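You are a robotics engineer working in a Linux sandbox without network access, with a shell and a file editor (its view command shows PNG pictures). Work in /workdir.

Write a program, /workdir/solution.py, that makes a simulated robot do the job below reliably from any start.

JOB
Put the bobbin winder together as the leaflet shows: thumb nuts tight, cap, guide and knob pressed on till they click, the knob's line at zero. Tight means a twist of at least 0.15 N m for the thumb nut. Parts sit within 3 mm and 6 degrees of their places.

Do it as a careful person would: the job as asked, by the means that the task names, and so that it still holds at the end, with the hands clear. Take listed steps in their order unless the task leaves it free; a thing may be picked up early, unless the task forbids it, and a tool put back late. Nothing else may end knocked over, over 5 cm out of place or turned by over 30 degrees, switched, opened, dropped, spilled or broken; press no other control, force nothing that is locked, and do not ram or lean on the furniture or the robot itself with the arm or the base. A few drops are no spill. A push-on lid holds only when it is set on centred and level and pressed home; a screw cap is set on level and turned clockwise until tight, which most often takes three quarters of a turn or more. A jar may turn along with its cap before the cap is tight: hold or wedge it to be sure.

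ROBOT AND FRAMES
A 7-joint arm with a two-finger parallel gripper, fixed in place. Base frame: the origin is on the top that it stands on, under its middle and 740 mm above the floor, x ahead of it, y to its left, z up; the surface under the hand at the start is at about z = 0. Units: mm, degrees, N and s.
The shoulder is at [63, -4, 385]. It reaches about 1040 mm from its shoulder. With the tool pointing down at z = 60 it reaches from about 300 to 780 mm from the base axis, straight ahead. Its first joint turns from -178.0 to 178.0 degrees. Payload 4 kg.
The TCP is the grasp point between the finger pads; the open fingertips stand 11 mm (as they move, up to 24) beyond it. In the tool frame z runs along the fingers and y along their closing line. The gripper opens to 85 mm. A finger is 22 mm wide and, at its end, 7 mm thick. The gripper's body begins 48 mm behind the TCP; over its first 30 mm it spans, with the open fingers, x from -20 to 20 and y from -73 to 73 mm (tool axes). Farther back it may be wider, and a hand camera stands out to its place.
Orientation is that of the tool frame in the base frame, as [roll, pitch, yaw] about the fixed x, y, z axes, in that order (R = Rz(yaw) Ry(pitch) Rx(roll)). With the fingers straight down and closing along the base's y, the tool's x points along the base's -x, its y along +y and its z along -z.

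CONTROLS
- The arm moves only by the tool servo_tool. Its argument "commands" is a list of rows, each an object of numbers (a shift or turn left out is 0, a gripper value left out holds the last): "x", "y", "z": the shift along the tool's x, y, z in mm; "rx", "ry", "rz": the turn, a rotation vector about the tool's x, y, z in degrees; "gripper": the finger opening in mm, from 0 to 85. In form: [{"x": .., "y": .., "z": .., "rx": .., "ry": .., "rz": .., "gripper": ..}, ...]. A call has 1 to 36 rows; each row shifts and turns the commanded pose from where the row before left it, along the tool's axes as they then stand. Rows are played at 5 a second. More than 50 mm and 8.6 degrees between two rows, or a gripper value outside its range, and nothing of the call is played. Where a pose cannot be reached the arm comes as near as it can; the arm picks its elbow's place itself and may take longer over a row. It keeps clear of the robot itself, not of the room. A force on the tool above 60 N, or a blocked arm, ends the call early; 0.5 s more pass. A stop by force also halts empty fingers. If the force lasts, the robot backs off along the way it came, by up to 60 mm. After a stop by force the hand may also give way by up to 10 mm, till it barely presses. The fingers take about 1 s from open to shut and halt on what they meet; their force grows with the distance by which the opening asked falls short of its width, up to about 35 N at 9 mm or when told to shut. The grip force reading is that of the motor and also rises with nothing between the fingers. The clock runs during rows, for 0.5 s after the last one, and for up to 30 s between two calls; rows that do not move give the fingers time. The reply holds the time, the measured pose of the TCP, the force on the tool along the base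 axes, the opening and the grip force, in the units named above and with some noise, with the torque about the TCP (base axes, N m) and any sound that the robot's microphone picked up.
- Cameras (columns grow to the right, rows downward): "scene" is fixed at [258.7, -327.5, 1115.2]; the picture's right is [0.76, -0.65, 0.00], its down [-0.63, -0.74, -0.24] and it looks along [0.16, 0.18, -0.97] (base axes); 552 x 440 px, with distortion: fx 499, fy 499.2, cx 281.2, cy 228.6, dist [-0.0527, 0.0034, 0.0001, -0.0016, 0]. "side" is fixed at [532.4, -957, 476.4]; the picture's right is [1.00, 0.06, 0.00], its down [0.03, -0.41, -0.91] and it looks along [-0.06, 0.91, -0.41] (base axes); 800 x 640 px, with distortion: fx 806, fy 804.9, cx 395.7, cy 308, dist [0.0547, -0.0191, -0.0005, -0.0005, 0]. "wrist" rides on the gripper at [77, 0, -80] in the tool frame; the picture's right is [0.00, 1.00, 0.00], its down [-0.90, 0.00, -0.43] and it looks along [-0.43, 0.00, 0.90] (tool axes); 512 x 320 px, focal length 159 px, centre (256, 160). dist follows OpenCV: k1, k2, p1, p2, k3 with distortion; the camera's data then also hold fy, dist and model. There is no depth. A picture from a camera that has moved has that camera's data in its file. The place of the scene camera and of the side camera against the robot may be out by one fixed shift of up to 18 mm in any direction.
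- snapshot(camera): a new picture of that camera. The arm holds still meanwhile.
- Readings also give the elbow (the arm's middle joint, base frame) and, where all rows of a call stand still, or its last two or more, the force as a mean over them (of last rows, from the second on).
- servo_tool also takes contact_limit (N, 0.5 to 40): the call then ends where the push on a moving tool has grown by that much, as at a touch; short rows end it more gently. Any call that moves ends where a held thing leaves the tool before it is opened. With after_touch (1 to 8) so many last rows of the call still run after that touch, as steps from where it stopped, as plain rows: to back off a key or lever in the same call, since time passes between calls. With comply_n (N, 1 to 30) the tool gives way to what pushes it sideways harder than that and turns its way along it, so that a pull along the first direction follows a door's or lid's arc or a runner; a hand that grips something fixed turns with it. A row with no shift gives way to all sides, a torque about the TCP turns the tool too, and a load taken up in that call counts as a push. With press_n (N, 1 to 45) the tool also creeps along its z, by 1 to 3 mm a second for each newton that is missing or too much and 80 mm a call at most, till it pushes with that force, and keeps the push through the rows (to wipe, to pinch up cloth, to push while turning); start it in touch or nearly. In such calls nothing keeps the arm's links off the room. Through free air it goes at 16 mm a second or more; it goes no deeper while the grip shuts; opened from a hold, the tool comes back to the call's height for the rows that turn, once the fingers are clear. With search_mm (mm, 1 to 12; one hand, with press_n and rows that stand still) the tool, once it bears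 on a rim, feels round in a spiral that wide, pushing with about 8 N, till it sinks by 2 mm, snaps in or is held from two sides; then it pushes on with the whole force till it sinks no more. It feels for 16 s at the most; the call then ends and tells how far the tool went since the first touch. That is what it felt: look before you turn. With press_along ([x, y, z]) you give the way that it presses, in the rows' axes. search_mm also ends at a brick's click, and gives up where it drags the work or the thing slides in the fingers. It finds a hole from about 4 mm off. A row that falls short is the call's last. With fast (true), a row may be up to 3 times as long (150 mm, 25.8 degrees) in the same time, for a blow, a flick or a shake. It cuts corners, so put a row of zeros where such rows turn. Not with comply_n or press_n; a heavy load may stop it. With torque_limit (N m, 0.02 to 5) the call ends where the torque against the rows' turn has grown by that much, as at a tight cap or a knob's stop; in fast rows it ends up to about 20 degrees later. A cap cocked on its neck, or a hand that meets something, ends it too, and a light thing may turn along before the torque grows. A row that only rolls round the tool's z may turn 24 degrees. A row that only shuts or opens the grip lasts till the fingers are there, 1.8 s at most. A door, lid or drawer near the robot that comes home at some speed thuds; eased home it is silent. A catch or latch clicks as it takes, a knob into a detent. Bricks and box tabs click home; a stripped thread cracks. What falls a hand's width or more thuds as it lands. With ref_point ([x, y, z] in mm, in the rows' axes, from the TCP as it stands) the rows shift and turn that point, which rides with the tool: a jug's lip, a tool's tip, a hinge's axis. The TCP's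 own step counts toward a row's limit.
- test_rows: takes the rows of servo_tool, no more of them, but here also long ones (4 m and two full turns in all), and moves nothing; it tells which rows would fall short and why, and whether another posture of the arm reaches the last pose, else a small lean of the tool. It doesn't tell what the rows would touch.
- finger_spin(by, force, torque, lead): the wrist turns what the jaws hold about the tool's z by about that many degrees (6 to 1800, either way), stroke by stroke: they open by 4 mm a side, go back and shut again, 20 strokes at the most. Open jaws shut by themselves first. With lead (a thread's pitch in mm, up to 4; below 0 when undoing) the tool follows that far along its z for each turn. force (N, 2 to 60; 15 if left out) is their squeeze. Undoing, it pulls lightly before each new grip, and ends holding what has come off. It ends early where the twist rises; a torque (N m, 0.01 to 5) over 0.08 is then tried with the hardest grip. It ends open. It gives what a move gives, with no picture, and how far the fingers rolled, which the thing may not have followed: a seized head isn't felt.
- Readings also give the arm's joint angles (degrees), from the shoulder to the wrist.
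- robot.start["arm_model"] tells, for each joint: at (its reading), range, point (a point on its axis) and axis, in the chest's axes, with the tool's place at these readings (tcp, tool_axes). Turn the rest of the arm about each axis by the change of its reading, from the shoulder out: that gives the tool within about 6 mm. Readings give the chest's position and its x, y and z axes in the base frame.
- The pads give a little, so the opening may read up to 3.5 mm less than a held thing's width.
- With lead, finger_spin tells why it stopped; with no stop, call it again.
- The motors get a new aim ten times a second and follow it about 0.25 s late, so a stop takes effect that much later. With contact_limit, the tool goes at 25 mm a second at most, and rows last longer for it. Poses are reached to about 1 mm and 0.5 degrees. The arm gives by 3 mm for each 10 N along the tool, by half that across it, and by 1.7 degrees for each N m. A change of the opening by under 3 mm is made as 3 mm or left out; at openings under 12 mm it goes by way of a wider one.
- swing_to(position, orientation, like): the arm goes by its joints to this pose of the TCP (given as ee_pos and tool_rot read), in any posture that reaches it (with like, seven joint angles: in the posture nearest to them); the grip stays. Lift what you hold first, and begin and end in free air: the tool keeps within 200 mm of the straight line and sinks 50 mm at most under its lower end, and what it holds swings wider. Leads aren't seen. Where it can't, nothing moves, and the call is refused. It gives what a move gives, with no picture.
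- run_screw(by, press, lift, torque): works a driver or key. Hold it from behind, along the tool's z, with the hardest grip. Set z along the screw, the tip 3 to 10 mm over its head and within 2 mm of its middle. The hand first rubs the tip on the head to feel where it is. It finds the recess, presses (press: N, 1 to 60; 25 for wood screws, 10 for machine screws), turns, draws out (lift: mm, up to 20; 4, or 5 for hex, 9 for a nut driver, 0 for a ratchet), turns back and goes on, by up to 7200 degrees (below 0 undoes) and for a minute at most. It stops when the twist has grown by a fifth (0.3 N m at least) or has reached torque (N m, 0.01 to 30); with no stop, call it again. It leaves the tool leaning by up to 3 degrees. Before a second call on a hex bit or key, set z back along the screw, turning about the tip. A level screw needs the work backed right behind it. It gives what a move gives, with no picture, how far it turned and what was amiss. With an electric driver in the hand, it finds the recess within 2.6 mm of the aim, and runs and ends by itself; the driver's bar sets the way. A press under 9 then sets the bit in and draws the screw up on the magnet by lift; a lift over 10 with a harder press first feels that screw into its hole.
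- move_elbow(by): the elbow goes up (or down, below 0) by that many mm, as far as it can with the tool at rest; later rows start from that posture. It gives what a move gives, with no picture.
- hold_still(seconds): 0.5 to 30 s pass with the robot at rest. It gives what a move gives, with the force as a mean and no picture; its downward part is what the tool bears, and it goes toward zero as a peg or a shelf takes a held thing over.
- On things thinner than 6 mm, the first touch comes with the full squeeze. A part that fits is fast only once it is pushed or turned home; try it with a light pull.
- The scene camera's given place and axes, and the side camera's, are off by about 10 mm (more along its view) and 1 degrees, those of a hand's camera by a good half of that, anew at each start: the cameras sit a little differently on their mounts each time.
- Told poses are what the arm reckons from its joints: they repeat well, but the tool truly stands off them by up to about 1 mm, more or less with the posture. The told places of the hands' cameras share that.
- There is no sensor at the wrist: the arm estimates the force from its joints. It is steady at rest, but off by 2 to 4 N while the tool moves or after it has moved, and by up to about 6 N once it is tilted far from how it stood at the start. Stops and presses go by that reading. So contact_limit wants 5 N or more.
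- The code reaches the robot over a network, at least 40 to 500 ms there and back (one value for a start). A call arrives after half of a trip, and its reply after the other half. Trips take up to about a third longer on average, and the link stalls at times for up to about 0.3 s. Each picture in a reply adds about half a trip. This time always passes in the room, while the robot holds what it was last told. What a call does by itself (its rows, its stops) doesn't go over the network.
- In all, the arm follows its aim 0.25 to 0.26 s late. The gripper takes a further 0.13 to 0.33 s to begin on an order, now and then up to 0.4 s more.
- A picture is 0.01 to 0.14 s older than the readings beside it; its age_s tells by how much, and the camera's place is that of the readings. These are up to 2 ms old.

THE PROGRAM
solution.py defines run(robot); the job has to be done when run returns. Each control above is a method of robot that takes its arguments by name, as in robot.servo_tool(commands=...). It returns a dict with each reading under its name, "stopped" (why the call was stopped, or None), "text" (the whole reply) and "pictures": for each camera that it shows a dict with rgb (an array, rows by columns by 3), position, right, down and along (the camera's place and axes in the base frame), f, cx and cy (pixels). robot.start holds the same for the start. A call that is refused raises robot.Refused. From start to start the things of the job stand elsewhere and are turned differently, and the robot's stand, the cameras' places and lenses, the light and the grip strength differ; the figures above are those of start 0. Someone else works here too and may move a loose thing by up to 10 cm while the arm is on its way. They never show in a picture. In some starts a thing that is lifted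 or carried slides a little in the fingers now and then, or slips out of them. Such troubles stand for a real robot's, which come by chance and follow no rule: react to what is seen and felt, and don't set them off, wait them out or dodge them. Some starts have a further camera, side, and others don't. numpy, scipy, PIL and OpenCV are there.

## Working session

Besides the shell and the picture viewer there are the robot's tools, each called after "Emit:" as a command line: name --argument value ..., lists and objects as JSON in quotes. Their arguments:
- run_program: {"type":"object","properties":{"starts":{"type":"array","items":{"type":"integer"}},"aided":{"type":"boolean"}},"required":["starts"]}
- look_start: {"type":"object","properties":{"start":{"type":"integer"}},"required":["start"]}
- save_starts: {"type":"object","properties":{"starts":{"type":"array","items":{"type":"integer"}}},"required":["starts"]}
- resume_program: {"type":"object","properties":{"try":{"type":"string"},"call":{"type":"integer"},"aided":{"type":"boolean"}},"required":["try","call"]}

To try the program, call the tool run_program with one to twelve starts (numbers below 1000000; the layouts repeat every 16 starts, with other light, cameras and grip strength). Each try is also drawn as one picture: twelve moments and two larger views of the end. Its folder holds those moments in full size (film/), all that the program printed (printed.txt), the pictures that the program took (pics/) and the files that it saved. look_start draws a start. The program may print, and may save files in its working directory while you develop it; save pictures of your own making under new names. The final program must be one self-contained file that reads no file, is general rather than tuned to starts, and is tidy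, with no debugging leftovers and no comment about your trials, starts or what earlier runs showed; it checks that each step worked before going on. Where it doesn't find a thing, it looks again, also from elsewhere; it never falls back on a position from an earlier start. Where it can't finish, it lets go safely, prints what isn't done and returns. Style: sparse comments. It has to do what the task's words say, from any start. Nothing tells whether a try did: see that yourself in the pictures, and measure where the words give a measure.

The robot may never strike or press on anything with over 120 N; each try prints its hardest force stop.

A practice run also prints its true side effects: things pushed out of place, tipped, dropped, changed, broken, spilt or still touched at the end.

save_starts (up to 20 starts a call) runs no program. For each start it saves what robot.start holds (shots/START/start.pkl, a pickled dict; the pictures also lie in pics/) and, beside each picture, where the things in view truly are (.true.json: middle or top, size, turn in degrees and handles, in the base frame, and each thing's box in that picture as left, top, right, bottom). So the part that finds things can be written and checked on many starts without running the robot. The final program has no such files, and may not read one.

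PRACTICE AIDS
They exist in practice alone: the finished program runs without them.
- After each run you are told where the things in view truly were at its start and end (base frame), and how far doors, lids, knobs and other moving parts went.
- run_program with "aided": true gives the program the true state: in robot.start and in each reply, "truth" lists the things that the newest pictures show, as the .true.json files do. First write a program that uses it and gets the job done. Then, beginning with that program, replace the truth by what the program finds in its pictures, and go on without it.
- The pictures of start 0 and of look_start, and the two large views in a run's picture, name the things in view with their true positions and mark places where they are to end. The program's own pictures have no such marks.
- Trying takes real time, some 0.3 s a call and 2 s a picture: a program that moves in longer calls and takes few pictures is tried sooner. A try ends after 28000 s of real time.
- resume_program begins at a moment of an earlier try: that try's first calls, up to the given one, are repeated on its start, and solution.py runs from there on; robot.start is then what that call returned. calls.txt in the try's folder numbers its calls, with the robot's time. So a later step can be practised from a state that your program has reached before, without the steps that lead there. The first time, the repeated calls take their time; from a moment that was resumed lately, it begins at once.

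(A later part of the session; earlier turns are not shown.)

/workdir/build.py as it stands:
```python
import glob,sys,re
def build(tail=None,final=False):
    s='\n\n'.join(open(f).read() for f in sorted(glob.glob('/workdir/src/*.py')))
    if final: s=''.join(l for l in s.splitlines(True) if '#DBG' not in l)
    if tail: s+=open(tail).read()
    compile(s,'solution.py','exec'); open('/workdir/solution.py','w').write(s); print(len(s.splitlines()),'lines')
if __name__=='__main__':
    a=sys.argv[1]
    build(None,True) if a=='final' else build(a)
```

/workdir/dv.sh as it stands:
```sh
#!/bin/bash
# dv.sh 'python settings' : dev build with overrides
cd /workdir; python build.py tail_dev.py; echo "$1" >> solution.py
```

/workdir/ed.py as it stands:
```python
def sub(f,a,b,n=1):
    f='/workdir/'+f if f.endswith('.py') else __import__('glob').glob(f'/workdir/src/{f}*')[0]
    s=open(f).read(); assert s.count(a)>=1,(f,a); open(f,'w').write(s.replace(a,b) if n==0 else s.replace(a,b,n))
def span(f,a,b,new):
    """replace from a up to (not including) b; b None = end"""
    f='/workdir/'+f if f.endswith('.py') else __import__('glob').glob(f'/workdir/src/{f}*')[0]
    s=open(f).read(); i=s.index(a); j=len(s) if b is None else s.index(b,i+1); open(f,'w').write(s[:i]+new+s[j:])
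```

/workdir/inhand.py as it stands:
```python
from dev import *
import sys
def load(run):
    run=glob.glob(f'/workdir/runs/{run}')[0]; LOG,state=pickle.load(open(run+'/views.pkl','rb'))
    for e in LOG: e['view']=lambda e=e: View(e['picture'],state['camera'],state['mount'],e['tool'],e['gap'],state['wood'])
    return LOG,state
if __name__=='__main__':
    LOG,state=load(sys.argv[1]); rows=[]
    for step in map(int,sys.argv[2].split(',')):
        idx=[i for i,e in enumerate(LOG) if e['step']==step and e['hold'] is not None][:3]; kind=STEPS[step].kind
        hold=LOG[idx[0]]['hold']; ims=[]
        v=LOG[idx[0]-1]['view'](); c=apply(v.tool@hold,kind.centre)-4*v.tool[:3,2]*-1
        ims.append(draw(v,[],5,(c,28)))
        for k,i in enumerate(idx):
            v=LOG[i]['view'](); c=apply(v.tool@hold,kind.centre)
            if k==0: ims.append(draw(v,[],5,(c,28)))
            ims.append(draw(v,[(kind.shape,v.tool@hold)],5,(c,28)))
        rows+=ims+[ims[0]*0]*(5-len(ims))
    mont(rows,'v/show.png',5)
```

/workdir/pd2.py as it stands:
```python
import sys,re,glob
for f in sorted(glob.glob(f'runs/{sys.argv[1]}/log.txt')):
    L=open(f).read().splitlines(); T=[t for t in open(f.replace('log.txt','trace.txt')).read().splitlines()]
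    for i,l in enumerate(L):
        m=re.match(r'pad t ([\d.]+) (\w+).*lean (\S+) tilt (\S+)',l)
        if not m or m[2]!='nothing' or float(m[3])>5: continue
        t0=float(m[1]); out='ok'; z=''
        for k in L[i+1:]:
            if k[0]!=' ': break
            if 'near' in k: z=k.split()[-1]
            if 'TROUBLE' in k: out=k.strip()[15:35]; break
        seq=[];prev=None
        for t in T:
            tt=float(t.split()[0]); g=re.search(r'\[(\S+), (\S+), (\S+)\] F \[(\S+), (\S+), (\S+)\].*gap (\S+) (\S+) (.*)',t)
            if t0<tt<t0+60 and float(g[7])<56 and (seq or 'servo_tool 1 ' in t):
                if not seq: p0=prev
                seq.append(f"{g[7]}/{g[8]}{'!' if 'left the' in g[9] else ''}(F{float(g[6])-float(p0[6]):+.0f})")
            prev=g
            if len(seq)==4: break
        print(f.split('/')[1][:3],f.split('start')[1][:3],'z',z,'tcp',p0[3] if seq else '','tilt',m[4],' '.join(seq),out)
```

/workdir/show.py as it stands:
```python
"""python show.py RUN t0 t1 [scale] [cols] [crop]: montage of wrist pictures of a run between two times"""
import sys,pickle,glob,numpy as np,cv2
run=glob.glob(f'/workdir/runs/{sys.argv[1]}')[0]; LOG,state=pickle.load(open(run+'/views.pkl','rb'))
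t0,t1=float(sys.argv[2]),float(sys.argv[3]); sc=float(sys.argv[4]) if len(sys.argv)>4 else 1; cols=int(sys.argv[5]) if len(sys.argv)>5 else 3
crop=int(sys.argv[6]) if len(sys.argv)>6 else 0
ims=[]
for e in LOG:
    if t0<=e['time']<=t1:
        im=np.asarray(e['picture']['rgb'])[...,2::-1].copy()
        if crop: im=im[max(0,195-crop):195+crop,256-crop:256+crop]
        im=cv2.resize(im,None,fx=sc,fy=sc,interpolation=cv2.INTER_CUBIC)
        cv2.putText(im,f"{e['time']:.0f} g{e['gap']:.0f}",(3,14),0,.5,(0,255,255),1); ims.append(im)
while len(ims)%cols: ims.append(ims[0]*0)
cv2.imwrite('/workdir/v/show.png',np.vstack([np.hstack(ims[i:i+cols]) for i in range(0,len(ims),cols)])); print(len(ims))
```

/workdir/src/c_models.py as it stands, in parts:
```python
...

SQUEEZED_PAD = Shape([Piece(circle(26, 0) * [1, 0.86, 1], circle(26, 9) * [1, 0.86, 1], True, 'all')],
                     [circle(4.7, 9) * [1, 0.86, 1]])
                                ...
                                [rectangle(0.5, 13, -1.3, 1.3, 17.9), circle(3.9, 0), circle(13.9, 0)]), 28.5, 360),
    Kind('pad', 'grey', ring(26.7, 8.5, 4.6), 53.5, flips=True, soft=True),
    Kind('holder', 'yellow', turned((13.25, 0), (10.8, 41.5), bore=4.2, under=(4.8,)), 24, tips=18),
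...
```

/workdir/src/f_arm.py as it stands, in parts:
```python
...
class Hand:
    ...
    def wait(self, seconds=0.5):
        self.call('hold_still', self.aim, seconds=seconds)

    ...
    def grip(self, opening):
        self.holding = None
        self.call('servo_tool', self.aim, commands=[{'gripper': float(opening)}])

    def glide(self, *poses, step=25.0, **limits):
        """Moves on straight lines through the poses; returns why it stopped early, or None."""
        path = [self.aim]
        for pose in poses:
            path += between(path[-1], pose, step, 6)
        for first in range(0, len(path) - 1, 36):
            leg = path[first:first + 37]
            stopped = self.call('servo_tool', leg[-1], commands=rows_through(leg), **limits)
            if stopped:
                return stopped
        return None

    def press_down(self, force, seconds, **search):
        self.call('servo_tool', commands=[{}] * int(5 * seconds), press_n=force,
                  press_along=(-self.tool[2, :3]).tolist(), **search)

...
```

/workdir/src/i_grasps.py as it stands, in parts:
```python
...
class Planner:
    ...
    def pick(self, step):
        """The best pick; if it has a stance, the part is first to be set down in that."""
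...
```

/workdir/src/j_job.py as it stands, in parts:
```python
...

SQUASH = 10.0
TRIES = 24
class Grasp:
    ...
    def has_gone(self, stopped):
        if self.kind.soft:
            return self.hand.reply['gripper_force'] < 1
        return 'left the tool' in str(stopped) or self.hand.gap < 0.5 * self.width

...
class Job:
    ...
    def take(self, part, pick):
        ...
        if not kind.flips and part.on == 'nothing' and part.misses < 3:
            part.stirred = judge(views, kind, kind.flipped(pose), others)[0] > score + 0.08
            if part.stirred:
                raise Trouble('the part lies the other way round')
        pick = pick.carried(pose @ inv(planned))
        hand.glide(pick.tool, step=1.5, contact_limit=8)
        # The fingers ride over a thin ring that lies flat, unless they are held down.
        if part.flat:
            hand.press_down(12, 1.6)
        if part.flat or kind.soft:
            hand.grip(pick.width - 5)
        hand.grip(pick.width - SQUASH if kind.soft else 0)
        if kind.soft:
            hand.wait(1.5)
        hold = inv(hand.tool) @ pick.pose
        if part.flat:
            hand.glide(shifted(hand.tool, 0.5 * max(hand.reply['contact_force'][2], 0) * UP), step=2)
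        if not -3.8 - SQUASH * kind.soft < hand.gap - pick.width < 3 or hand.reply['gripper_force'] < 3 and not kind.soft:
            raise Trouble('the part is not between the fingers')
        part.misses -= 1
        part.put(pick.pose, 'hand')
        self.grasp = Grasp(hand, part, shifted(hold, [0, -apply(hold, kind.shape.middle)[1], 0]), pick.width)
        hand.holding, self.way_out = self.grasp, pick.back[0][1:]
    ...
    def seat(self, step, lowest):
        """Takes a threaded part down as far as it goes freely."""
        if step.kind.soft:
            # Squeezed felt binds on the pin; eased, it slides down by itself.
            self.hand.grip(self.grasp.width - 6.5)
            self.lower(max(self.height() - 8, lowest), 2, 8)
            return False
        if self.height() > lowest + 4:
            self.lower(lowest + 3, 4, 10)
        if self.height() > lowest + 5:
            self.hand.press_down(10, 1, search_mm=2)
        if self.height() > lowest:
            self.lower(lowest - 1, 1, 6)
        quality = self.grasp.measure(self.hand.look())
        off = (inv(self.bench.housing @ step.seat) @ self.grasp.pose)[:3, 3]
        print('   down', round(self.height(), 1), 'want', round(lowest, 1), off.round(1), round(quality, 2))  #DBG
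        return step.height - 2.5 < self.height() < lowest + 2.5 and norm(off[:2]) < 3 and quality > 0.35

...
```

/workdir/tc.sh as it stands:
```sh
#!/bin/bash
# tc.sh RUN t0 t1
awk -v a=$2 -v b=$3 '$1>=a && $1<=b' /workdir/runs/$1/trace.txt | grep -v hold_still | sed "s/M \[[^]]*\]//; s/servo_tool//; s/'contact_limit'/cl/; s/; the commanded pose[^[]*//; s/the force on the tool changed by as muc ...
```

```bash
cd /workdir; python - <<'EOF'
from ed import *
sub('j',"SQUASH = 10.0","SQUASH = 8.0")
sub('j',"""            hand.press_down(12, 1.6)
        if part.flat or kind.soft:
            hand.grip(pick.width - 5)
""","""            hand.press_down(12, 1.6)
            hand.grip(pick.width - 5)
""")
sub('j',"            hand.wait(1.5)\n","            hand.calm_fingers()\n")
sub('j',"self.hand.reply['gripper_force'] < 1\n","self.hand.reply['gripper_force'] < 0.6\n")
sub('j',"self.hand.grip(self.grasp.width - 6.5)","self.hand.grip(self.grasp.width - SQUASH + 3.2)")
sub('f',"    def glide(self","""    def calm_fingers(self):
        \"\"\"Waits till the opening is steady; on felt the fingers chatter for a while.\"\"\"
        gaps = [self.gap]
        while len(gaps) < 3 or np.ptp(gaps[-3:]) > 0.8 and len(gaps) < 15:
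            self.wait()
            gaps.append(self.gap)

    def glide(self""")
sub('c',"[1, 0.86, 1]","[1, 0.88, 1]",0)
sub('c',"53.5, flips=True, soft=True","53.5, tips=2.5, flips=True, soft=True")
EOF
./dv.sh 'TRIES=24'
```

```text
2446 lines
```

Emit:
run_program --starts '[116,117,118,119,120,121,122,123]'

```text
start 116: the program ran to its end; ended at 1763 s after 770 calls; force stops 0; side effects: none; picture: runs/035_start116/film.png
truly, at the start (base frame, mm): winder housing middle [431.0, -92.0, 58.0], turned -45.0 degrees; tension base middle [249.0, 28.0, 5.0], turned -46.0 degrees; felt washer middle [303.0, 223.0, 26.0], turned -47.0 degrees; tension disc middle [262.0, 267.0, 26.0], turned -47.0 degrees; tension disc middle [344.0, 179.0, 26.0], turned -47.0 degrees; felt washer middle [385.0, 135.0, 26.0], turned -47.0 degrees; tension spring middle [484.0, 36.0, 8.0], turned 140.0 degrees; stop lever middle [409.0, -305.0, 5.0], turned -78.0 degrees; drive collar middle [658.0, -342.0, 5.0], turned -153.0 degrees; empty bobbin middle [588.0, -174.0, 6.0], turned -18.0 degrees; felt pad middle [381.0, 319.0, 5.0], turned -95.0 degrees; cone holder middle [263.0, -151.0, 21.0], turned 42.0 degrees; quilting thread cone middle [175.0, 379.0, 50.0], turned -75.0 degrees; square mast middle [228.0, 303.0, 89.0], turned -47.0 degrees; eyelet bar middle [802.0, -225.0, 14.0], turned -123.0 degrees; thumb nut middle [171.0, -13.0, 7.0], turned -113.0 degrees
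truly, at the end (base frame, mm): winder housing middle [431.0, -92.0, 58.0], turned -45.0 degrees; tension base middle [411.0, -123.0, 59.0], turned -77.0 degrees; felt washer middle [411.0, -123.0, 74.0], turned -106.0 degrees; tension disc middle [411.0, -123.0, 71.0], turned -61.0 degrees; tension disc middle [410.0, -123.0, 68.0], turned -92.0 degrees; felt washer middle [410.0, -123.0, 65.0], turned -92.0 degrees; tension spring middle [411.0, -123.0, 84.0], turned -25.0 degrees; stop lever middle [512.0, -152.0, 69.0], turned -136.0 degrees; drive collar middle [470.0, -185.0, 59.0], turned -109.0 degrees; empty bobbin middle [470.0, -185.0, 70.0], turned 57.0 degrees; felt pad middle [388.0, -4.0, 59.0], turned -132.0 degrees; cone holder middle [389.0, -4.0, 84.0], turned 72.0 degrees; quilting thread cone middle [388.0, -4.0, 113.0], turned -61.0 degrees; square mast middle [435.0, -50.0, 129.0], turned -46.0 degrees; eyelet bar middle [434.0, -50.0, 198.0], turned -45.0 degrees; thumb nut middle [526.0, -138.0, 81.0], turned 152.0 degrees
left 0 cpu 57

start 117: the program ran to its end; ended at 1627 s after 826 calls; force stops 0; side effects: none; picture: runs/035_start117/film.png
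truly, at the start (base frame, mm): winder housing middle [486.0, -62.0, 58.0], turned 124.0 degrees; tension base middle [426.0, 157.0, 5.0], turned 66.0 degrees; felt washer middle [269.0, 282.0, 26.0], turned -44.0 degrees; tension disc middle [226.0, 323.0, 26.0], turned -44.0 degrees; tension disc middle [313.0, 241.0, 26.0], turned -44.0 degrees; felt washer middle [356.0, 199.0, 26.0], turned -44.0 degrees; tension spring middle [383.0, 279.0, 8.0], turned 18.0 degrees; stop lever middle [509.0, -380.0, 5.0], turned 86.0 degrees; drive collar middle [599.0, 20.0, 5.0], turned -77.0 degrees; empty bobbin middle [374.0, -335.0, 6.0], turned -115.0 degrees; felt pad middle [323.0, 97.0, 5.0], turned 55.0 degrees; cone holder middle [232.0, 219.0, 21.0], turned -173.0 degrees; quilting thread cone middle [25.0, 325.0, 50.0], turned 19.0 degrees; square mast middle [189.0, 358.0, 89.0], turned -44.0 degrees; eyelet bar middle [727.0, -199.0, 14.0], turned 109.0 degrees; thumb nut middle [178.0, 74.0, 7.0], turned -49.0 degrees
truly, at the end (base frame, mm): winder housing middle [486.0, -62.0, 58.0], turned 124.0 degrees; tension base middle [512.0, -36.0, 59.0], turned -100.0 degrees; felt washer middle [512.0, -35.0, 74.0], turned -102.0 degrees; tension disc middle [511.0, -35.0, 71.0], turned -57.0 degrees; tension disc middle [511.0, -36.0, 68.0], turned -102.0 degrees; felt washer middle [511.0, -36.0, 65.0], turned -86.0 degrees; tension spring middle [512.0, -36.0, 84.0], turned -4.0 degrees; stop lever middle [418.0, 12.0, 69.0], turned 34.0 degrees; drive collar middle [466.0, 37.0, 59.0], turned -57.0 degrees; empty bobbin middle [465.0, 37.0, 70.0], turned -62.0 degrees; felt pad middle [509.0, -157.0, 59.0], turned 49.0 degrees; cone holder middle [511.0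, -157.0, 84.0], turned 111.0 degrees; quilting thread cone middle [511.0, -157.0, 113.0], turned -7.0 degrees; square mast middle [474.0, -103.0, 129.0], turned 34.0 degrees; eyelet bar middle [474.0, -102.0, 198.0], turned 124.0 degrees; thumb nut middle [511.0, -36.0, 99.0], turned 25.0 degrees
left 0 cpu 53

start 118: the program ran to its end; ended at 1717 s after 809 calls; force stops 0; side effects: none; picture: runs/035_start118/film.png
truly, at the start (base frame, mm): winder housing middle [613.0, -87.0, 58.0], turned 127.0 degrees; tension base middle [324.0, 316.0, 5.0], turned -138.0 degrees; felt washer middle [286.0, 258.0, 26.0], turned -45.0 degrees; tension disc middle [244.0, 301.0, 26.0], turned -45.0 degrees; tension disc middle [329.0, 216.0, 26.0], turned -45.0 degrees; felt washer middle [371.0, 173.0, 26.0], turned -45.0 degrees; tension spring middle [137.0, 257.0, 8.0], turned -86.0 degrees; stop lever middle [423.0, -332.0, 5.0], turned -80.0 degrees; drive collar middle [536.0, 91.0, 5.0], turned -37.0 degrees; empty bobbin middle [440.0, -270.0, 6.0], turned -113.0 degrees; felt pad middle [372.0, 68.0, 5.0], turned -143.0 degrees; cone holder middle [203.0, 5.0, 21.0], turned -163.0 degrees; quilting thread cone middle [63.0, 284.0, 50.0], turned 76.0 degrees; square mast middle [208.0, 336.0, 89.0], turned -45.0 degrees; eyelet bar middle [699.0, -437.0, 14.0], turned -121.0 degrees; thumb nut middle [290.0, 22.0, 7.0], turned 59.0 degrees
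truly, at the end (base frame, mm): winder housing middle [613.0, -87.0, 58.0], turned 127.0 degrees; tension base middle [637.0, -60.0, 59.0], turned 139.0 degrees; felt washer middle [637.0, -59.0, 74.0], turned -99.0 degrees; tension disc middle [638.0, -59.0, 71.0], turned -54.0 degrees; tension disc middle [637.0, -60.0, 68.0], turned -98.0 degrees; felt washer middle [637.0, -59.0, 65.0], turned -83.0 degrees; tension spring middle [637.0, -60.0, 84.0], turned 104.0 degrees; stop lever middle [540.0, -16.0, 69.0], turned 37.0 degrees; drive collar middle [587.0, 11.0, 59.0], turned -1.0 degrees; empty bobbin middle [588.0, 11.0, 70.0], turned -167.0 degrees; felt pad middle [642.0, -180.0, 59.0], turned 92.0 degrees; cone holder middle [643.0, -180.0, 84.0], turned -126.0 degrees; quilting thread cone middle [643.0, -181.0, 113.0], turned 172.0 degrees; square mast middle [604.0, -128.0, 129.0], turned 127.0 degrees; eyelet bar middle [603.0, -128.0, 198.0], turned -53.0 degrees; thumb nut middle [524.0, -29.0, 81.0], turned 30.0 degrees
left 0 cpu 53

start 119: the program ran to its end; ended at 2027 s after 1037 calls; force stops 0; side effects: none; picture: runs/035_start119/film.png
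truly, at the start (base frame, mm): winder housing middle [444.0, 320.0, 58.0], turned -92.0 degrees; tension base middle [558.0, 326.0, 5.0], turned -63.0 degrees; felt washer middle [764.0, 120.0, 26.0], turned -177.0 degrees; tension disc middle [823.0, 123.0, 26.0], turned -177.0 degrees; tension disc middle [704.0, 117.0, 26.0], turned -177.0 degrees; felt washer middle [644.0, 114.0, 26.0], turned -177.0 degrees; tension spring middle [687.0, 25.0, 8.0], turned -47.0 degrees; stop lever middle [2.0, 260.0, 5.0], turned 180.0 degrees; drive collar middle [322.0, 245.0, 5.0], turned 95.0 degrees; empty bobbin middle [283.0, 379.0, 6.0], turned -76.0 degrees; felt pad middle [506.0, 75.0, 5.0], turned -88.0 degrees; cone holder middle [821.0, 328.0, 21.0], turned -102.0 degrees; quilting thread cone middle [608.0, 226.0, 50.0], turned 15.0 degrees; square mast middle [873.0, 126.0, 89.0], turned -177.0 degrees; eyelet bar middle [233.0, 145.0, 14.0], turned -135.0 degrees; thumb nut middle [679.0, 265.0, 7.0], turned 179.0 degrees
truly, at the end (base frame, mm): winder housing middle [444.0, 320.0, 58.0], turned -92.0 degrees; tension base middle [408.0, 313.0, 59.0], turned -65.0 degrees; felt washer middle [407.0, 313.0, 74.0], turned -18.0 degrees; tension disc middle [407.0, 313.0, 71.0], turned -77.0 degrees; tension disc middle [408.0, 313.0, 68.0], turned 87.0 degrees; felt washer middle [407.0, 313.0, 65.0], turned -153.0 degrees; tension spring middle [407.0, 313.0, 84.0], turned -65.0 degrees; stop lever middle [454.0, 219.0, 69.0], turned 177.0 degrees; drive collar middle [402.0, 227.0, 59.0], turned 105.0 degrees; empty bobbin middle [402.0, 228.0, 70.0], turned -94.0 degrees; felt pad middle [479.0, 410.0, 59.0], turned 68.0 degrees; cone holder middle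 [479.0, 410.0, 84.0], turned 30.0 degrees; quilting thread cone middle [479.0, 411.0, 113.0], turned 178.0 degrees; square mast middle [477.0, 346.0, 129.0], turned 87.0 degrees; eyelet bar middle [477.0, 345.0, 198.0], turned -92.0 degrees; thumb nut middle [476.0, 218.0, 81.0], turned -129.0 degrees
left 0 cpu 59

start 120: the program ran to its end; ended at 1541 s after 787 calls; force stops 0; side effects: none; picture: runs/035_start120/film.png
truly, at the start (base frame, mm): winder housing middle [496.0, -124.0, 58.0], turned 46.0 degrees; tension base middle [255.0, -204.0, 5.0], turned 118.0 degrees; felt washer middle [286.0, 187.0, 26.0], turned -45.0 degrees; tension disc middle [244.0, 230.0, 26.0], turned -45.0 degrees; tension disc middle [329.0, 145.0, 26.0], turned -45.0 degrees; felt washer middle [371.0, 103.0, 26.0], turned -45.0 degrees; tension spring middle [438.0, 3.0, 8.0], turned -111.0 degrees; stop lever middle [391.0, -30.0, 5.0], turned 126.0 degrees; drive collar middle [592.0, -351.0, 5.0], turned -157.0 degrees; empty bobbin middle [319.0, -345.0, 6.0], turned -88.0 degrees; felt pad middle [191.0, -61.0, 5.0], turned 83.0 degrees; cone holder middle [506.0, 38.0, 21.0], turned -74.0 degrees; quilting thread cone middle [329.0, 405.0, 50.0], turned -79.0 degrees; square mast middle [209.0, 265.0, 89.0], turned -45.0 degrees; eyelet bar middle [808.0, -201.0, 14.0], turned 161.0 degrees; thumb nut middle [202.0, 105.0, 7.0], turned 137.0 degrees
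truly, at the end (base frame, mm): winder housing middle [496.0, -124.0, 58.0], turned 46.0 degrees; tension base middle [528.0, -144.0, 59.0], turned 148.0 degrees; felt washer middle [527.0, -144.0, 74.0], turned -105.0 degrees; tension disc middle [527.0, -144.0, 71.0], turned -60.0 degrees; tension disc middle [527.0, -144.0, 68.0], turned -89.0 degrees; felt washer middle [527.0, -144.0, 65.0], turned -74.0 degrees; stop lever middle [555.0, -42.0, 69.0], turned -45.0 degrees; drive collar middle [588.0, -83.0, 59.0], turned -156.0 degrees; empty bobbin middle [589.0, -84.0, 70.0], turned 171.0 degrees; felt pad middle [409.0, -168.0, 59.0], turned 83.0 degrees; cone holder middle [409.0, -168.0, 84.0], turned 28.0 degrees; quilting thread cone middle [409.0, -168.0, 113.0], turned 166.0 degrees; square mast middle [454.0, -121.0, 129.0], turned -134.0 degrees; eyelet bar middle [454.0, -121.0, 198.0], turned 46.0 degrees; thumb nut middle [527.0, -144.0, 99.0], turned 53.0 degrees; thumb nut middle [540.0, -27.0, 81.0], turned -121.0 degrees
left 0 cpu 47

start 121: the program ran to its end; ended at 1481 s after 769 calls; force stops 0; side effects: none; picture: runs/035_start121/film.png
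truly, at the start (base frame, mm): winder housing middle [414.0, -39.0, 58.0], turned -45.0 degrees; tension base middle [513.0, 45.0, 5.0], turned 130.0 degrees; felt washer middle [289.0, 266.0, 26.0], turned -46.0 degrees; tension disc middle [248.0, 309.0, 26.0], turned -46.0 degrees; tension disc middle [331.0, 223.0, 26.0], turned -46.0 degrees; felt washer middle [373.0, 180.0, 26.0], turned -46.0 degrees; tension spring middle [224.0, -107.0, 8.0], turned 36.0 degrees; stop lever middle [308.0, -172.0, 5.0], turned 160.0 degrees; drive collar middle [603.0, -51.0, 5.0], turned 133.0 degrees; empty bobbin middle [499.0, -198.0, 6.0], turned -128.0 degrees; felt pad middle [397.0, 302.0, 5.0], turned 148.0 degrees; cone holder middle [286.0, 114.0, 21.0], turned -157.0 degrees; quilting thread cone middle [173.0, 255.0, 50.0], turned -21.0 degrees; square mast middle [213.0, 345.0, 89.0], turned -46.0 degrees; eyelet bar middle [769.0, -310.0, 14.0], turned 66.0 degrees; thumb nut middle [201.0, -47.0, 7.0], turned -170.0 degrees
truly, at the end (base frame, mm): winder housing middle [414.0, -39.0, 58.0], turned -45.0 degrees; tension base middle [394.0, -70.0, 59.0], turned 115.0 degrees; felt washer middle [394.0, -70.0, 74.0], turned -106.0 degrees; tension disc middle [394.0, -70.0, 71.0], turned -61.0 degrees; tension disc middle [394.0, -71.0, 68.0], turned -105.0 degrees; felt washer middle [394.0, -70.0, 65.0], turned -92.0 degrees; tension spring middle [395.0, -70.0, 84.0], turned 51.0 degrees; stop lever middle [496.0, -98.0, 69.0], turned -136.0 degrees; drive collar middle [453.0, -132.0, 59.0], turned 104.0 degrees; empty bobbin middle [453.0, -132.0, 70.0], turned 157.0 degrees; felt pad middle [371.0, 49.0, 59.0], turned 108.0 degrees; cone holder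 middle [372.0, 49.0, 84.0], turned -172.0 degrees; quilting thread cone middle [372.0, 49.0, 113.0], turned -126.0 degrees; square mast middle [418.0, 3.0, 129.0], turned -45.0 degrees; eyelet bar middle [418.0, 3.0, 198.0], turned -45.0 degrees; thumb nut middle [394.0, -70.0, 99.0], turned 166.0 degrees
left 0 cpu 41

start 122: the program ran to its end; ended at 1584 s after 755 calls; force stops 0; side effects: none; picture: runs/035_start122/film.png
truly, at the start (base frame, mm): winder housing middle [268.0, -164.0, 58.0], turned -92.0 degrees; tension base middle [131.0, -251.0, 5.0], turned -113.0 degrees; felt washer middle [430.0, 202.0, 26.0], turned -84.0 degrees; tension disc middle [424.0, 262.0, 26.0], turned -84.0 degrees; tension disc middle [435.0, 143.0, 26.0], turned -84.0 degrees; felt washer middle [441.0, 83.0, 26.0], turned -84.0 degrees; tension spring middle [132.0, -58.0, 8.0], turned -53.0 degrees; stop lever middle [87.0, -174.0, 5.0], turned 76.0 degrees; drive collar middle [425.0, -30.0, 5.0], turned -62.0 degrees; empty bobbin middle [273.0, -399.0, 6.0], turned -135.0 degrees; felt pad middle [225.0, 64.0, 5.0], turned 148.0 degrees; cone holder middle [351.0, 18.0, 21.0], turned -178.0 degrees; quilting thread cone middle [222.0, 242.0, 50.0], turned -74.0 degrees; square mast middle [419.0, 312.0, 89.0], turned -84.0 degrees; eyelet bar middle [404.0, -200.0, 14.0], turned -80.0 degrees; thumb nut middle [348.0, 254.0, 7.0], turned 94.0 degrees
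truly, at the end (base frame, mm): winder housing middle [268.0, -164.0, 58.0], turned -92.0 degrees; tension base middle [232.0, -170.0, 59.0], turned -56.0 degrees; felt washer middle [231.0, -171.0, 74.0], turned -151.0 degrees; tension disc middle [232.0, -171.0, 71.0], turned -93.0 degrees; tension disc middle [232.0, -171.0, 68.0], turned -153.0 degrees; felt washer middle [232.0, -170.0, 65.0], turned -137.0 degrees; tension spring middle [231.0, -171.0, 84.0], turned -39.0 degrees; stop lever middle [280.0, -265.0, 69.0], turned 177.0 degrees; drive collar middle [226.0, -256.0, 59.0], turned -95.0 degrees; empty bobbin middle [226.0, -257.0, 70.0], turned -137.0 degrees; felt pad middle [304.0, -74.0, 59.0], turned 121.0 degrees; cone holder middle [303.0, -73.0, 84.0], turned 165.0 degrees; quilting thread cone middle [303.0, -73.0, 113.0], turned -152.0 degrees; square mast middle [301.0, -138.0, 129.0], turned -92.0 degrees; eyelet bar middle [301.0, -138.0, 198.0], turned -93.0 degrees; thumb nut middle [232.0, -171.0, 99.0], turned 161.0 degrees
left 0 cpu 50

start 123: the program ran to its end; ended at 2291 s after 1178 calls; force stops 0; side effects: none; picture: runs/035_start123/film.png
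truly, at the start (base frame, mm): winder housing middle [451.0, 55.0, 58.0], turned -59.0 degrees; tension base middle [268.0, 140.0, 5.0], turned 76.0 degrees; felt washer middle [232.0, 299.0, 26.0], turned -48.0 degrees; tension disc middle [192.0, 344.0, 26.0], turned -48.0 degrees; tension disc middle [272.0, 255.0, 26.0], turned -48.0 degrees; felt washer middle [312.0, 210.0, 26.0], turned -48.0 degrees; tension spring middle [10.0, 436.0, 8.0], turned 128.0 degrees; stop lever middle [336.0, -148.0, 5.0], turned -175.0 degrees; drive collar middle [571.0, -245.0, 5.0], turned 4.0 degrees; empty bobbin middle [413.0, -206.0, 6.0], turned 35.0 degrees; felt pad middle [166.0, -85.0, 5.0], turned 150.0 degrees; cone holder middle [297.0, 344.0, 21.0], turned -139.0 degrees; quilting thread cone middle [7.0, 269.0, 50.0], turned -23.0 degrees; square mast middle [158.0, 381.0, 89.0], turned -48.0 degrees; eyelet bar middle [710.0, -42.0, 14.0], turned -12.0 degrees; thumb nut middle [158.0, 223.0, 7.0], turned -20.0 degrees
truly, at the end (base frame, mm): winder housing middle [451.0, 55.0, 58.0], turned -59.0 degrees; tension base middle [424.0, 29.0, 59.0], turned 46.0 degrees; felt washer middle [424.0, 29.0, 74.0], turned -106.0 degrees; tension disc middle [424.0, 29.0, 68.0], turned -44.0 degrees; tension disc middle [424.0, 29.0, 71.0], turned -108.0 degrees; felt washer middle [424.0, 29.0, 65.0], turned -90.0 degrees; tension spring middle [425.0, 29.0, 84.0], turned 114.0 degrees; stop lever middle [517.0, -22.0, 69.0], turned -146.0 degrees; drive collar middle [467.0, -45.0, 59.0], turned 96.0 degrees; empty bobbin middle [467.0, -45.0, 70.0], turned 67.0 degrees; felt pad middle [431.0, 150.0, 59.0], turned -14.0 degrees; cone holder middle [431.0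, 149.0, 84.0], turned -34.0 degrees; quilting thread cone middle [431.0, 150.0, 113.0], turned -53.0 degrees; square mast middle [465.0, 95.0, 129.0], turned 32.0 degrees; eyelet bar middle [465.0, 94.0, 198.0], turned -59.0 degrees; thumb nut middle [424.0, 29.0, 99.0], turned -117.0 degrees
left 0 cpu 115
```

```bash
cd /workdir; OMP_NUM_THREADS=1 timeout 500 python kn.py '035_*'; python pd2.py '035_*'; grep -c TROUBLE runs/035_*/log.txt; grep -h TROUBLE runs/035_*/log.txt | cut -d' ' -f6- | sort | uniq -c
```

```text
035_start116 line -0.2@0.9 0.5@1.2 0.5@1.0 1.0@0.9 0.6@1.3 -0.9@1.5 clicks 3 tight 2
035_start117 line -1.3@0.8 -0.7@0.9 -0.7@1.0 -1.2@1.0 -2.2@0.8 -1.4@0.9 clicks 3 tight 2
035_start118 line -1.8@1.0 -1.6@1.1 -0.2@1.3 -2.8@1.2 -2.0@1.3 -5.0@1.3 clicks 3 tight 2
035_start119 line -0.3@0.9 -0.7@0.8 -0.3@0.8 -0.1@0.9 0.1@1.0 -0.7@1.0 clicks 3 tight 2
035_start120 line 0.3@0.5 0.6@0.8 0.9@0.9 0.7@0.9 0.6@1.2 -0.2@1.3 clicks 3 tight 2
035_start121 line -0.5@1.0 1.7@1.6 2.1@1.3 -0.1@1.2 -0.2@1.3 -0.6@1.6 clicks 3 tight 2
035_start122 line -0.0@1.0 -1.6@1.4 1.7@1.6 0.7@1.6 0.9@1.7 0.1@1.7 clicks 3 tight 2
035_start123 line 0.1@0.8 0.2@0.9 0.0@1.0 1.1@1.1 -0.5@1.2 -0.2@1.2 clicks 3 tight 2
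035 116 z -0.6 tcp 23.4 tilt -10.0 45.9/3.7(F+2) 45.9/2.6(F+2) 45.9/3.2(F+2) 45.9/2.5(F-0) ok
035 117 z -0.8 tcp 25.1 tilt -20.0 46.1/2.8(F+1) 46.1/3.0(F+1) 46.1/2.6(F+1) 46.1/2.8(F-1) ok
035 118 z -0.1 tcp 25.4 tilt -20.0 46.4/3.9(F+1) 46.0/3.2(F+2) 46.0/3.2(F+2) 46.0/3.3(F+0) ok
035 119 z 0.1 tcp 24.3 tilt 10.0 46.4/3.2(F+0) 46.4/2.5(F-0) 46.4/2.2(F-0) 46.4/2.3(F-2) ok
035 120 z 0.3 tcp 25.4 tilt -40.0 46.5/2.0(F+2) 46.5/2.7(F+1) 46.5/2.7(F+1) 46.5/2.2(F+1) ok
035 121 z -0.6 tcp 24.2 tilt -10.0 46.4/1.8(F+1) 46.4/1.9(F+1) 46.4/2.8(F+1) 46.4/2.1(F-2) ok
035 122 z -0.2 tcp 25.9 tilt -30.0 45.7/2.5(F+1) 45.7/3.0(F+1) 45.7/2.9(F+1) 45.7/2.6(F-0) ok
035 123 z -0.2 tcp 25.0 tilt -40.0 46.5/1.6(F+0) 46.5/2.3(F+0) 46.5/2.4(F+0) 46.5/2.1!(F+0) the part does not co
035 123 z -1.9 tcp 22.7 tilt 10.0 45.9/3.0(F+2) 45.9/3.3(F+2) 45.9/3.3(F+2) 45.9/2.7(F-1) ok
runs/035_start116/log.txt:1
runs/035_start117/log.txt:1
runs/035_start118/log.txt:1
runs/035_start119/log.txt:9
runs/035_start120/log.txt:1
runs/035_start121/log.txt:0
runs/035_start122/log.txt:0
runs/035_start123/log.txt:5
      1 it is not where it was seen
      1 the part does not come away
      4 the part has moved
      8 the part is not between the fingers
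      1 the part is not on its pin
      2 the part slipped out of the fingers
      1 there is no place to set it down
```

View /workdir/v/a.png

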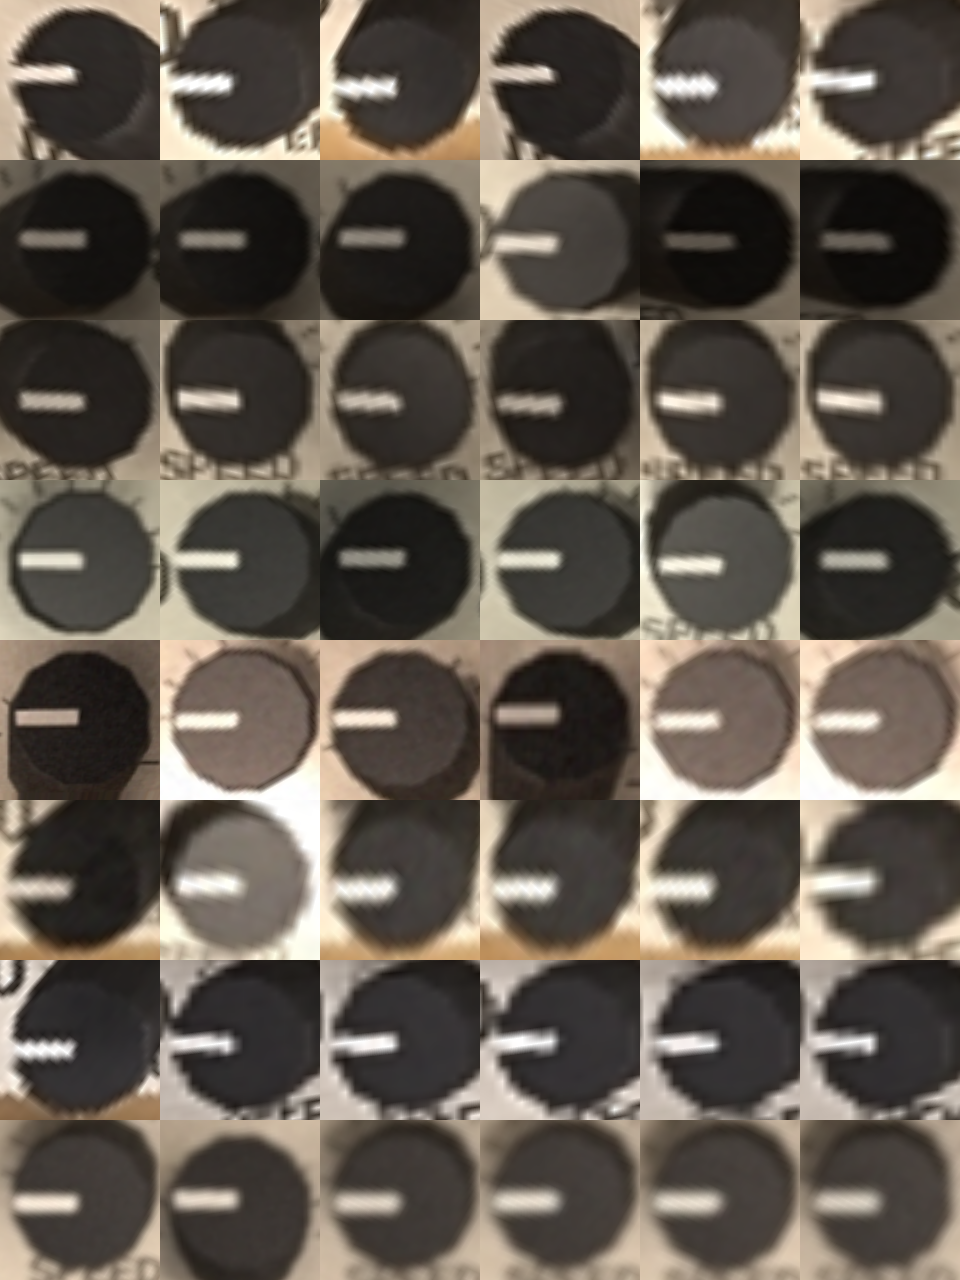

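```bash
cd /workdir; grep -n -B5 -A1 TROUBLE runs/035_start119/log.txt | cut -c1-130
```

```text
87-   on pin 0.57 [ 0.3 -0.   0.8] | 0.73 [ 0.2 -0.6  5.3] 13.0 True 
88-   tick 0.8 [ 0.2 -0.6  5.3] 0.4
89-washer t 390.1 pin [407. 313.  79.] lean 13.0 tilt 0.0 cost 0.0 
90-   review {'washer': 0.75} [409.  313.   79.4]
91-   near 0.32 [-0.1 -0.1  0. ] 78.1 
92:   TROUBLE 408.8 the part is not between the fingers
93-   tick 0.75 [0.3 1.5 5.3] 0.3
94-washer t 412.9 pin [409. 313.  79.] lean 13.0 tilt 0.0 cost 0.1 
95-   review {'washer': 0.6} [405.8 315.4  79.4]
96-   near 0.47 [ 0.4  0.5 -0.1] 78.0 
97:   TROUBLE 428.4 the part is not between the fingers
98-   tick 0.6 [-1.9 -1.9  5.3] 0.5
99-washer t 432.4 pin [406. 315.  79.] lean 13.0 tilt 0.0 cost 0.1 
100-   review {'washer': 0.67} [408.  311.1  79.3]
101-   near 0.6 [ 0.4 -0.1 -0.5] 77.5 
102:   TROUBLE 452.3 the part is not between the fingers
103-   tick 0.67 [2.2 0.6 5.2] 0.4
104-washer t 456.4 pin [408. 311.  79.] lean 13.0 tilt 0.0 cost 0.4 
105-   review {'washer': 0.52} [405.2 311.2  79.4]
106-   near 0.51 [-0.9 -0.2  0. ] 78.1 
107:   TROUBLE 479.5 the part is not between the fingers
108-   tick 0.52 [ 2.3 -2.3  5.2] 0.3
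109-washer t 483.8 pin [405. 311.  79.] lean 13.0 tilt 50.0 cost 1.4 
110-   review {'washer': 0.7} [408.3 310.7  79.3]
111-   near 0.47 [-0.2 -0.6  0.3] 78.2 
112:   TROUBLE 497.2 the part is not between the fingers
113-   tick 0.7 [2.7 0.9 5.1] 0.1
114-washer t 501.3 pin [408. 311.  79.] lean 13.0 tilt 30.0 cost 1.5 
115-   review {'washer': 0.61} [408.  312.1  79.2]
116-   near 0.75 [-0.8  0.3 -0.3] 77.5 
117:   TROUBLE 520.1 the part is not between the fingers
118-   tick 0.61 [1.3 0.5 5. ] 0.2
119-washer t 524.3 pin [408. 312.  79.] lean 13.0 tilt 40.0 cost 1.5 
120-   review {'washer': 0.77} [407.  313.7  79.2]
121-   near 0.52 [ 0.3 -0.  -0.4] 77.5 
122:   TROUBLE 542.9 the part is not between the fingers
123-   tick 0.77 [-0.3 -0.5  5.1] 0.3
124-washer t 547.0 pin [407. 314.  79.] lean 13.0 tilt -40.0 cost 1.8 
125-   review {'washer': 0.44} [405.1 319.   79.2]
126-   near 0.42 [-0.2 -0.4 -0.2] 77.7 
127:   TROUBLE 565.7 the part is not between the fingers
128-   tick 0.44 [-5.6 -2.6  5.1] 0.2
129-washer t 569.7 pin [405. 319.  79.] lean 13.0 tilt -40.0 cost 1.9 
130-   review {'washer': 0.06} [408.7 324.3  79.2]
131-   review {'washer': 0.27} [405.7 318.   79.6]
132:   TROUBLE 588.4 it is not where it was seen
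133-   track 20 0 0.78 [-0.3  0.3 -0.1] 0.02
```

```bash
cd /workdir; grep -n -B5 -A3 TROUBLE runs/035_start123/log.txt | cut -c1-130; for r in 116 117 118 120; do grep -B4 TROUBLE runs/035_start$r/log.txt | cut -c1-120; done
```

```text
47-disc t 292.6 rack [272. 255.  25.] lean 0.0 tilt -10.0 cost 0.3 
48-   track 6 0 0.51 [-0.1 -0.2  0.5] -0.06
49-   review {'disc': 0.78} [271.9 254.7  25.4]
50-   near 0.62 [-0.1 -0.2  0.1] 24.1 
51-   measure 0.78 [ 0.4 -0.1  0.3  0.1] | 0.94 [ 0.1 -0.1  0.7  1.2]  
52:   TROUBLE 315.5 the part slipped out of the fingers
53-   track 20 0 0.74 [-0.1 -0.   0.2] 0.05
54-   on pin 0.13 [ 0.  -0.3 -0.5] | 0.22 [ 0.5  0.2 32.8] 41.0 False 
55-   hint disc 0.64 [553.  12.  56.]
--
192-   on pin 0.8 [-0.1  0.6 -0.7] | 0.81 [-0.2  0.5 -0.8] 1.0 True 
193-   tick 0.8 [-0.1  0.6 -0.7] 1.1
194-nut t 1007.4 nothing [ 639. -211.    9.] lean 0.0 tilt 0.0 cost 0.0 
195-   review {'nut': 0.69, 'holder': 0.15} [ 638.5 -211.1    8.9]
196-   near 0.62 [0.2 0.5 0. ] -0.2 
197:   TROUBLE 1029.8 the part slipped out of the fingers
198-   new nut 0.76 [ 651. -217.    9.] 0.0
199-   settled 0.76 (array([ 651., -216.,    9.]), np.float64(0.0))  3
200-nut t 1054.7 nothing [ 651. -216.    9.] lean 0.0 tilt 0.0 cost 0.0 
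--
207-   track 20 0 0.76 [-0.2 -0.   0.3] -0.03
208-   enter 0.0  -5.0 off [-0.   0.1] F [0.8, 1.0, -0.4]
209-   track 20 0 0.83 [ 0.  -0.1  0.2] -0.1
210-   on pin 0.04 [ 0.1 -0.1 -0.1] | 0.06 [ 0.4 -0.3  7.8] 10.0 False 
211-   on pin 0.02 [ 0.2 -0.2 -1. ] | 0.03 [-0.  -0.1  0.1] 14.0 False 
212:   TROUBLE 1104.0 the part is not on its pin
213-   new guide 0.35 [-29. 159.   7.] 90.0
214-   track 20 0 0.75 [-0.2 -0.1  0.1] 0.08
215-   on pin 0.03 [-0.3 -0.4  1.1] | 0.04 [-0.1 -0.4  0.7] 13.0 False 
--
233-   review {'nut': 0.54, 'holder': 0.13} [ 630.7 -182.3    9.1]
234-nut t 1440.5 nothing [ 632. -183.   12.] lean 90.0 tilt -35.0 cost 0.8 stage
235-   review {'nut': 0.44, 'holder': 0.29} [ 633.3 -177.3   11.9]
236-   near 0.42 [ 0.3  1.1 -0.1] 11.9 
237-   measure 0.39 [ 0.3 -0.1  0.2 -0. ] | 0.73 [ -1.1  -0.1  -1.5 -29.1] SLID 
238:   TROUBLE 1457.0 there is no place to set it down
239-   measure 0.57 [-0.5 -0.1 -0.3  0. ] | 0.65 [-0.1 -0.1 -0.2  4.4]  
240-   settled 0.63 (array([ 386., -326.,   12.]), np.float64(90.0))  3
241-nut t 1487.2 nothing [ 386. -326.   12.] lean 90.0 tilt -35.0 cost 0.9 stage
--
301-   on pin 0.76 [ 0.1  0.4 -0.6] | 0.77 [ 0.1  0.5 -0.6] 0.0 True 
302-   tick 0.8 [ 0.1  0.4 -0.6] 0.6
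303-pad t 1972.5 nothing [166. -85.   4.] lean 0.0 tilt -40.0 cost 0.8 
304-   review {'pad': 0.74} [164.9 -84.3   3.5]
305-   near 0.63 [ 0.4 -0.7  0.5] -0.2 
306:   TROUBLE 1990.5 the part does not come away
307-   measure 0.74 [ 0.1 -0.1  0.1 -0.1] | 0.76 [ 0.  -0.1  0.  -0.3]  
308-   settled 0.67 (array([ 419., -300.,    4.]), np.float64(0.0))  3
309-pad t 2024.9 nothing [ 419. -300.    4.] lean 0.0 tilt 10.0 cost 0.1 
   new nut 0.78 [ 688. -197.    9.] 0.0
base t 189.4 nothing [250.  28.   5.] lean 0.0 tilt -30.0 cost 0.6 
   review {'base': 0.83, 'bar': 0.18} [249.5  27.9   4.8]
   near 0.11 [-0.2 -0.1 -0.2] -0.4 
   TROUBLE 208.1 the part has moved
   new base 0.75 [426. 156.   5.] 0.0
base t 166.4 nothing [426. 156.   5.] lean 0.0 tilt -10.0 cost 0.2 
   review {'base': 0.79, 'bar': 0.14} [426.4 156.6   4.4]
   near 0.04 [-0.1 -0.1 -0.2] -0.7 
   TROUBLE 181.7 the part has moved
   tick 0.8 [-0.1 -0.3 -0.4] 0.0
cap t 816.8 nothing [ 483. -406.    6.] lean 0.0 tilt 0.0 cost 0.0 
   review {'cap': 0.78} [ 482.6 -406.7    6.2]
   near 0.15 [0.1 0.1 0.2] 0.2 
   TROUBLE 829.9 the part has moved
   tick 0.8 [ 0.2  0.5 -0.2] 0.1
bobbin t 682.6 nothing [ 319. -346.    5.] lean 0.0 tilt 10.0 cost 0.1 
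   review {'spring': 0.16, 'collar': 0.32, 'bobbin': 0.75, 'guide': 0.32, 'knob': 0.26} [ 319.1 -345.5    5.6]
   near 0.21 [0.  0.  0.2] 0.3 
   TROUBLE 699.3 the part has moved
```

```bash
cd /workdir; sed -n '72,90p;128,150p' runs/035_start119/log.txt | cut -c1-150; ./tc.sh 035_start119 360 432 150 | grep -v swing_to; python show.py 035_start119 362 425 2 4 90
```

```text
   on pin 0.75 [0.6 0.3 0.6] | 0.83 [-0.2 -0.  18.2] 37.0 True 
   tick 0.8 [0.6 0.3 0.6] 0.0
washer t 340.9 rack [763. 120.  25.] lean 0.0 tilt 10.0 cost 0.1 
   track 6 0 0.61 [ 0.5 -0.3 -0.4] -0.58
   review {'washer': 0.8} [763.8 120.2  25.3]
   near 0.75 [-0.  -0.1  0.1] 24.1 
   measure 0.83 [-0.4 -0.1 -0.3  0.1] | 0.9 [ 0.1 -0.1 -0.9  4. ]  
   measure 0.81 [-0.2 -0.1 -0.2  0. ] | 0.79 [ 0.1 -0.1 -0.5  0. ]  
   track 20 0 0.83 [ 0.2 -0.  -0.2] -0.03
   measure 0.87 [-0.2 -0.1 -0.2 -0. ] | 0.87 [ 0.1 -0.1 -0.4 -0. ]  
   track 20 0 0.85 [-0.1 -0.1 -0. ] -0.02
   enter 0.0  -6.0 off [-0.1 -0. ] F [1.9, -1.9, 0.9]
   measure 0.84 [-0.2 -0.  -0.2 -0. ] | 0.88 [ 0.1 -0.1 -0.7 -0. ]  
   down 77.4 want 78.7 [ 0.2 -0.   4.4] 0.84
   track 20 0 0.85 [-0.1  0.1 -0.2] 0.02
   on pin 0.57 [ 0.3 -0.   0.8] | 0.73 [ 0.2 -0.6  5.3] 13.0 True 
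   tick 0.8 [ 0.2 -0.6  5.3] 0.4
washer t 390.1 pin [407. 313.  79.] lean 13.0 tilt 0.0 cost 0.0 
   review {'washer': 0.75} [409.  313.   79.4]
   tick 0.44 [-5.6 -2.6  5.1] 0.2
washer t 569.7 pin [405. 319.  79.] lean 13.0 tilt -40.0 cost 1.9 
   review {'washer': 0.06} [408.7 324.3  79.2]
   review {'washer': 0.27} [405.7 318.   79.6]
   TROUBLE 588.4 it is not where it was seen
   track 20 0 0.78 [-0.3  0.3 -0.1] 0.02
   on pin 0.76 [ 0.1 -0.  -0. ] | 0.77 [ 0.2 -0.  -0.1] 0.0 False 
   tick 0.76 [ 0.1 -0.  -0. ] 0.0
spring t 775.9 nothing [687.  26.   8.] lean 0.0 tilt 0.0 cost 0.0 
   review {'spring': 0.53, 'collar': 0.23, 'bobbin': 0.49, 'knob': 0.16, 'pad': 0.13} [686.5  25.6   7.9]
   near 0.78 [ 0.5 -0.3  0.5] 0.5 
   measure 0.73 [ 0.  -0.1  0.  -0. ] | 0.74 [-0.  -0.1  0.  -0.6]  
   measure 0.7 [ 0.1 -0.1  0.1 -0. ] | 0.81 [ 0.  -0.1  0.2  4.6]  
   track 20 0 0.82 [ 0.1 -0.2  0.3] 0.06
   measure 0.67 [-0.  -0.2 -0.  -0. ] | 0.76 [ 0.  -0.2  0.   3.8]  
   track 20 0 0.82 [-0.   0.1  0.3] 0.01
   enter 0.0  -6.0 off [ 0.3 -0.3] F [1.9, 0.0, -2.4]
   measure 0.49 [ 0.3 -0.1  0.2 -0. ] | 0.5 [ 0.  -0.1  0.4 -0.1]  
   down 75.1 want 75.6 [ 0.3  0.5 -0.9] 0.49
   track 20 0 0.83 [ 0.1 -0.   0.1] 0.03
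   on pin 0.63 [-0.   0.1 -0.3] | 0.64 [0.1 0.1 0.8] 4.0 True 
   tick 0.8 [-0.   0.1 -0.3] 0.1
nut t 815.9 nothing [129. 285.   9.] lean 0.0 tilt -30.0 cost 0.6 
361.0  3 {cl: 15} [760.4, 119.8, 56.3] F [-0.7, -0.6, -1.0]  gap 24.8 29.1  
362.8  6 {} [747.0, 120.4, 128.4] F [0.1, 0.9, -1.0]  gap 24.8 29.1  
375.8  4 {cl: 8} [411.0, 312.5, 133.5] F [0.9, -0.7, -1.4]  gap 24.8 29.3  
378.5  3 {cl: 8} [410.4, 312.3, 127.4] F [0.3, -0.9, -2.3]  gap 24.8 28.6  
380.3  6 {cl: 6} [410.8, 312.5, 118.9] F [1.9, -1.9, 0.9]  gap 24.8 29.0  
381.9  5 {cl: 10} [410.9, 312.5, 102.8] F [-1.1, 0.5, -0.4]  gap 24.8 29.1  
383.5  5 {cl: 6} [410.8, 312.0, 99.3] F [-0.8, 0.7, -1.4]  gap 24.8 28.8  
385.9  1 {} [410.9, 312.0, 98.3] F [0.6, 0.8, -2.1]  gap 36.0 0.0  
387.5  5 {} [423.6, 308.6, 172.5] F [0.0, 1.7, -1.2]  gap 36.0 0.0  
391.4  1 {} [423.6, 308.6, 172.6] F [0.2, 1.3, -1.3]  gap 40.0 0.1  
404.8  16 {cl: 8} [408.8, 313.1, 105.1] F [0.7, -0.1, -0.2]  gap 39.6 0.0  
407.2  3 {cl: 8} [408.9, 313.1, 101.7] F [1.5, 1.3, 0.9]  gap 39.6 0.1  
408.8  1 {} [408.5, 313.7, 100.3] F [0.9, 2.6, 1.0]  gap 5.6 28.2  
410.2  1 {} [409.2, 312.6, 101.6] F [1.6, 3.2, 1.1]  gap 40.0 0.0  
411.8  5 {} [408.1, 312.8, 176.3] F [1.7, -0.2, -1.1]  gap 40.0 0.0  
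413.7  1 {} [408.4, 313.2, 176.3] F [2.9, 0.3, -0.9]  gap 40.0 0.0  
424.4  16 {cl: 8} [404.9, 315.4, 105.3] F [-0.6, -0.6, -0.2]  gap 40.0 0.1  
426.8  3 {cl: 8} [406.2, 315.8, 101.3] F [-1.5, 0.1, -1.0]  gap 40.0 0.0  
428.4  1 {} [406.0, 315.6, 101.3] F [-1.7, -0.7, 0.1]  gap 5.6 27.8  
429.8  1 {} [406.0, 315.6, 101.3] F [-1.8, -1.0, -0.6]  gap 40.0 0.1  
431.4  5 {} [406.3, 315.4, 176.2] F [0.1, 0.1, -2.0]  gap 40.0 0.1  
8
```

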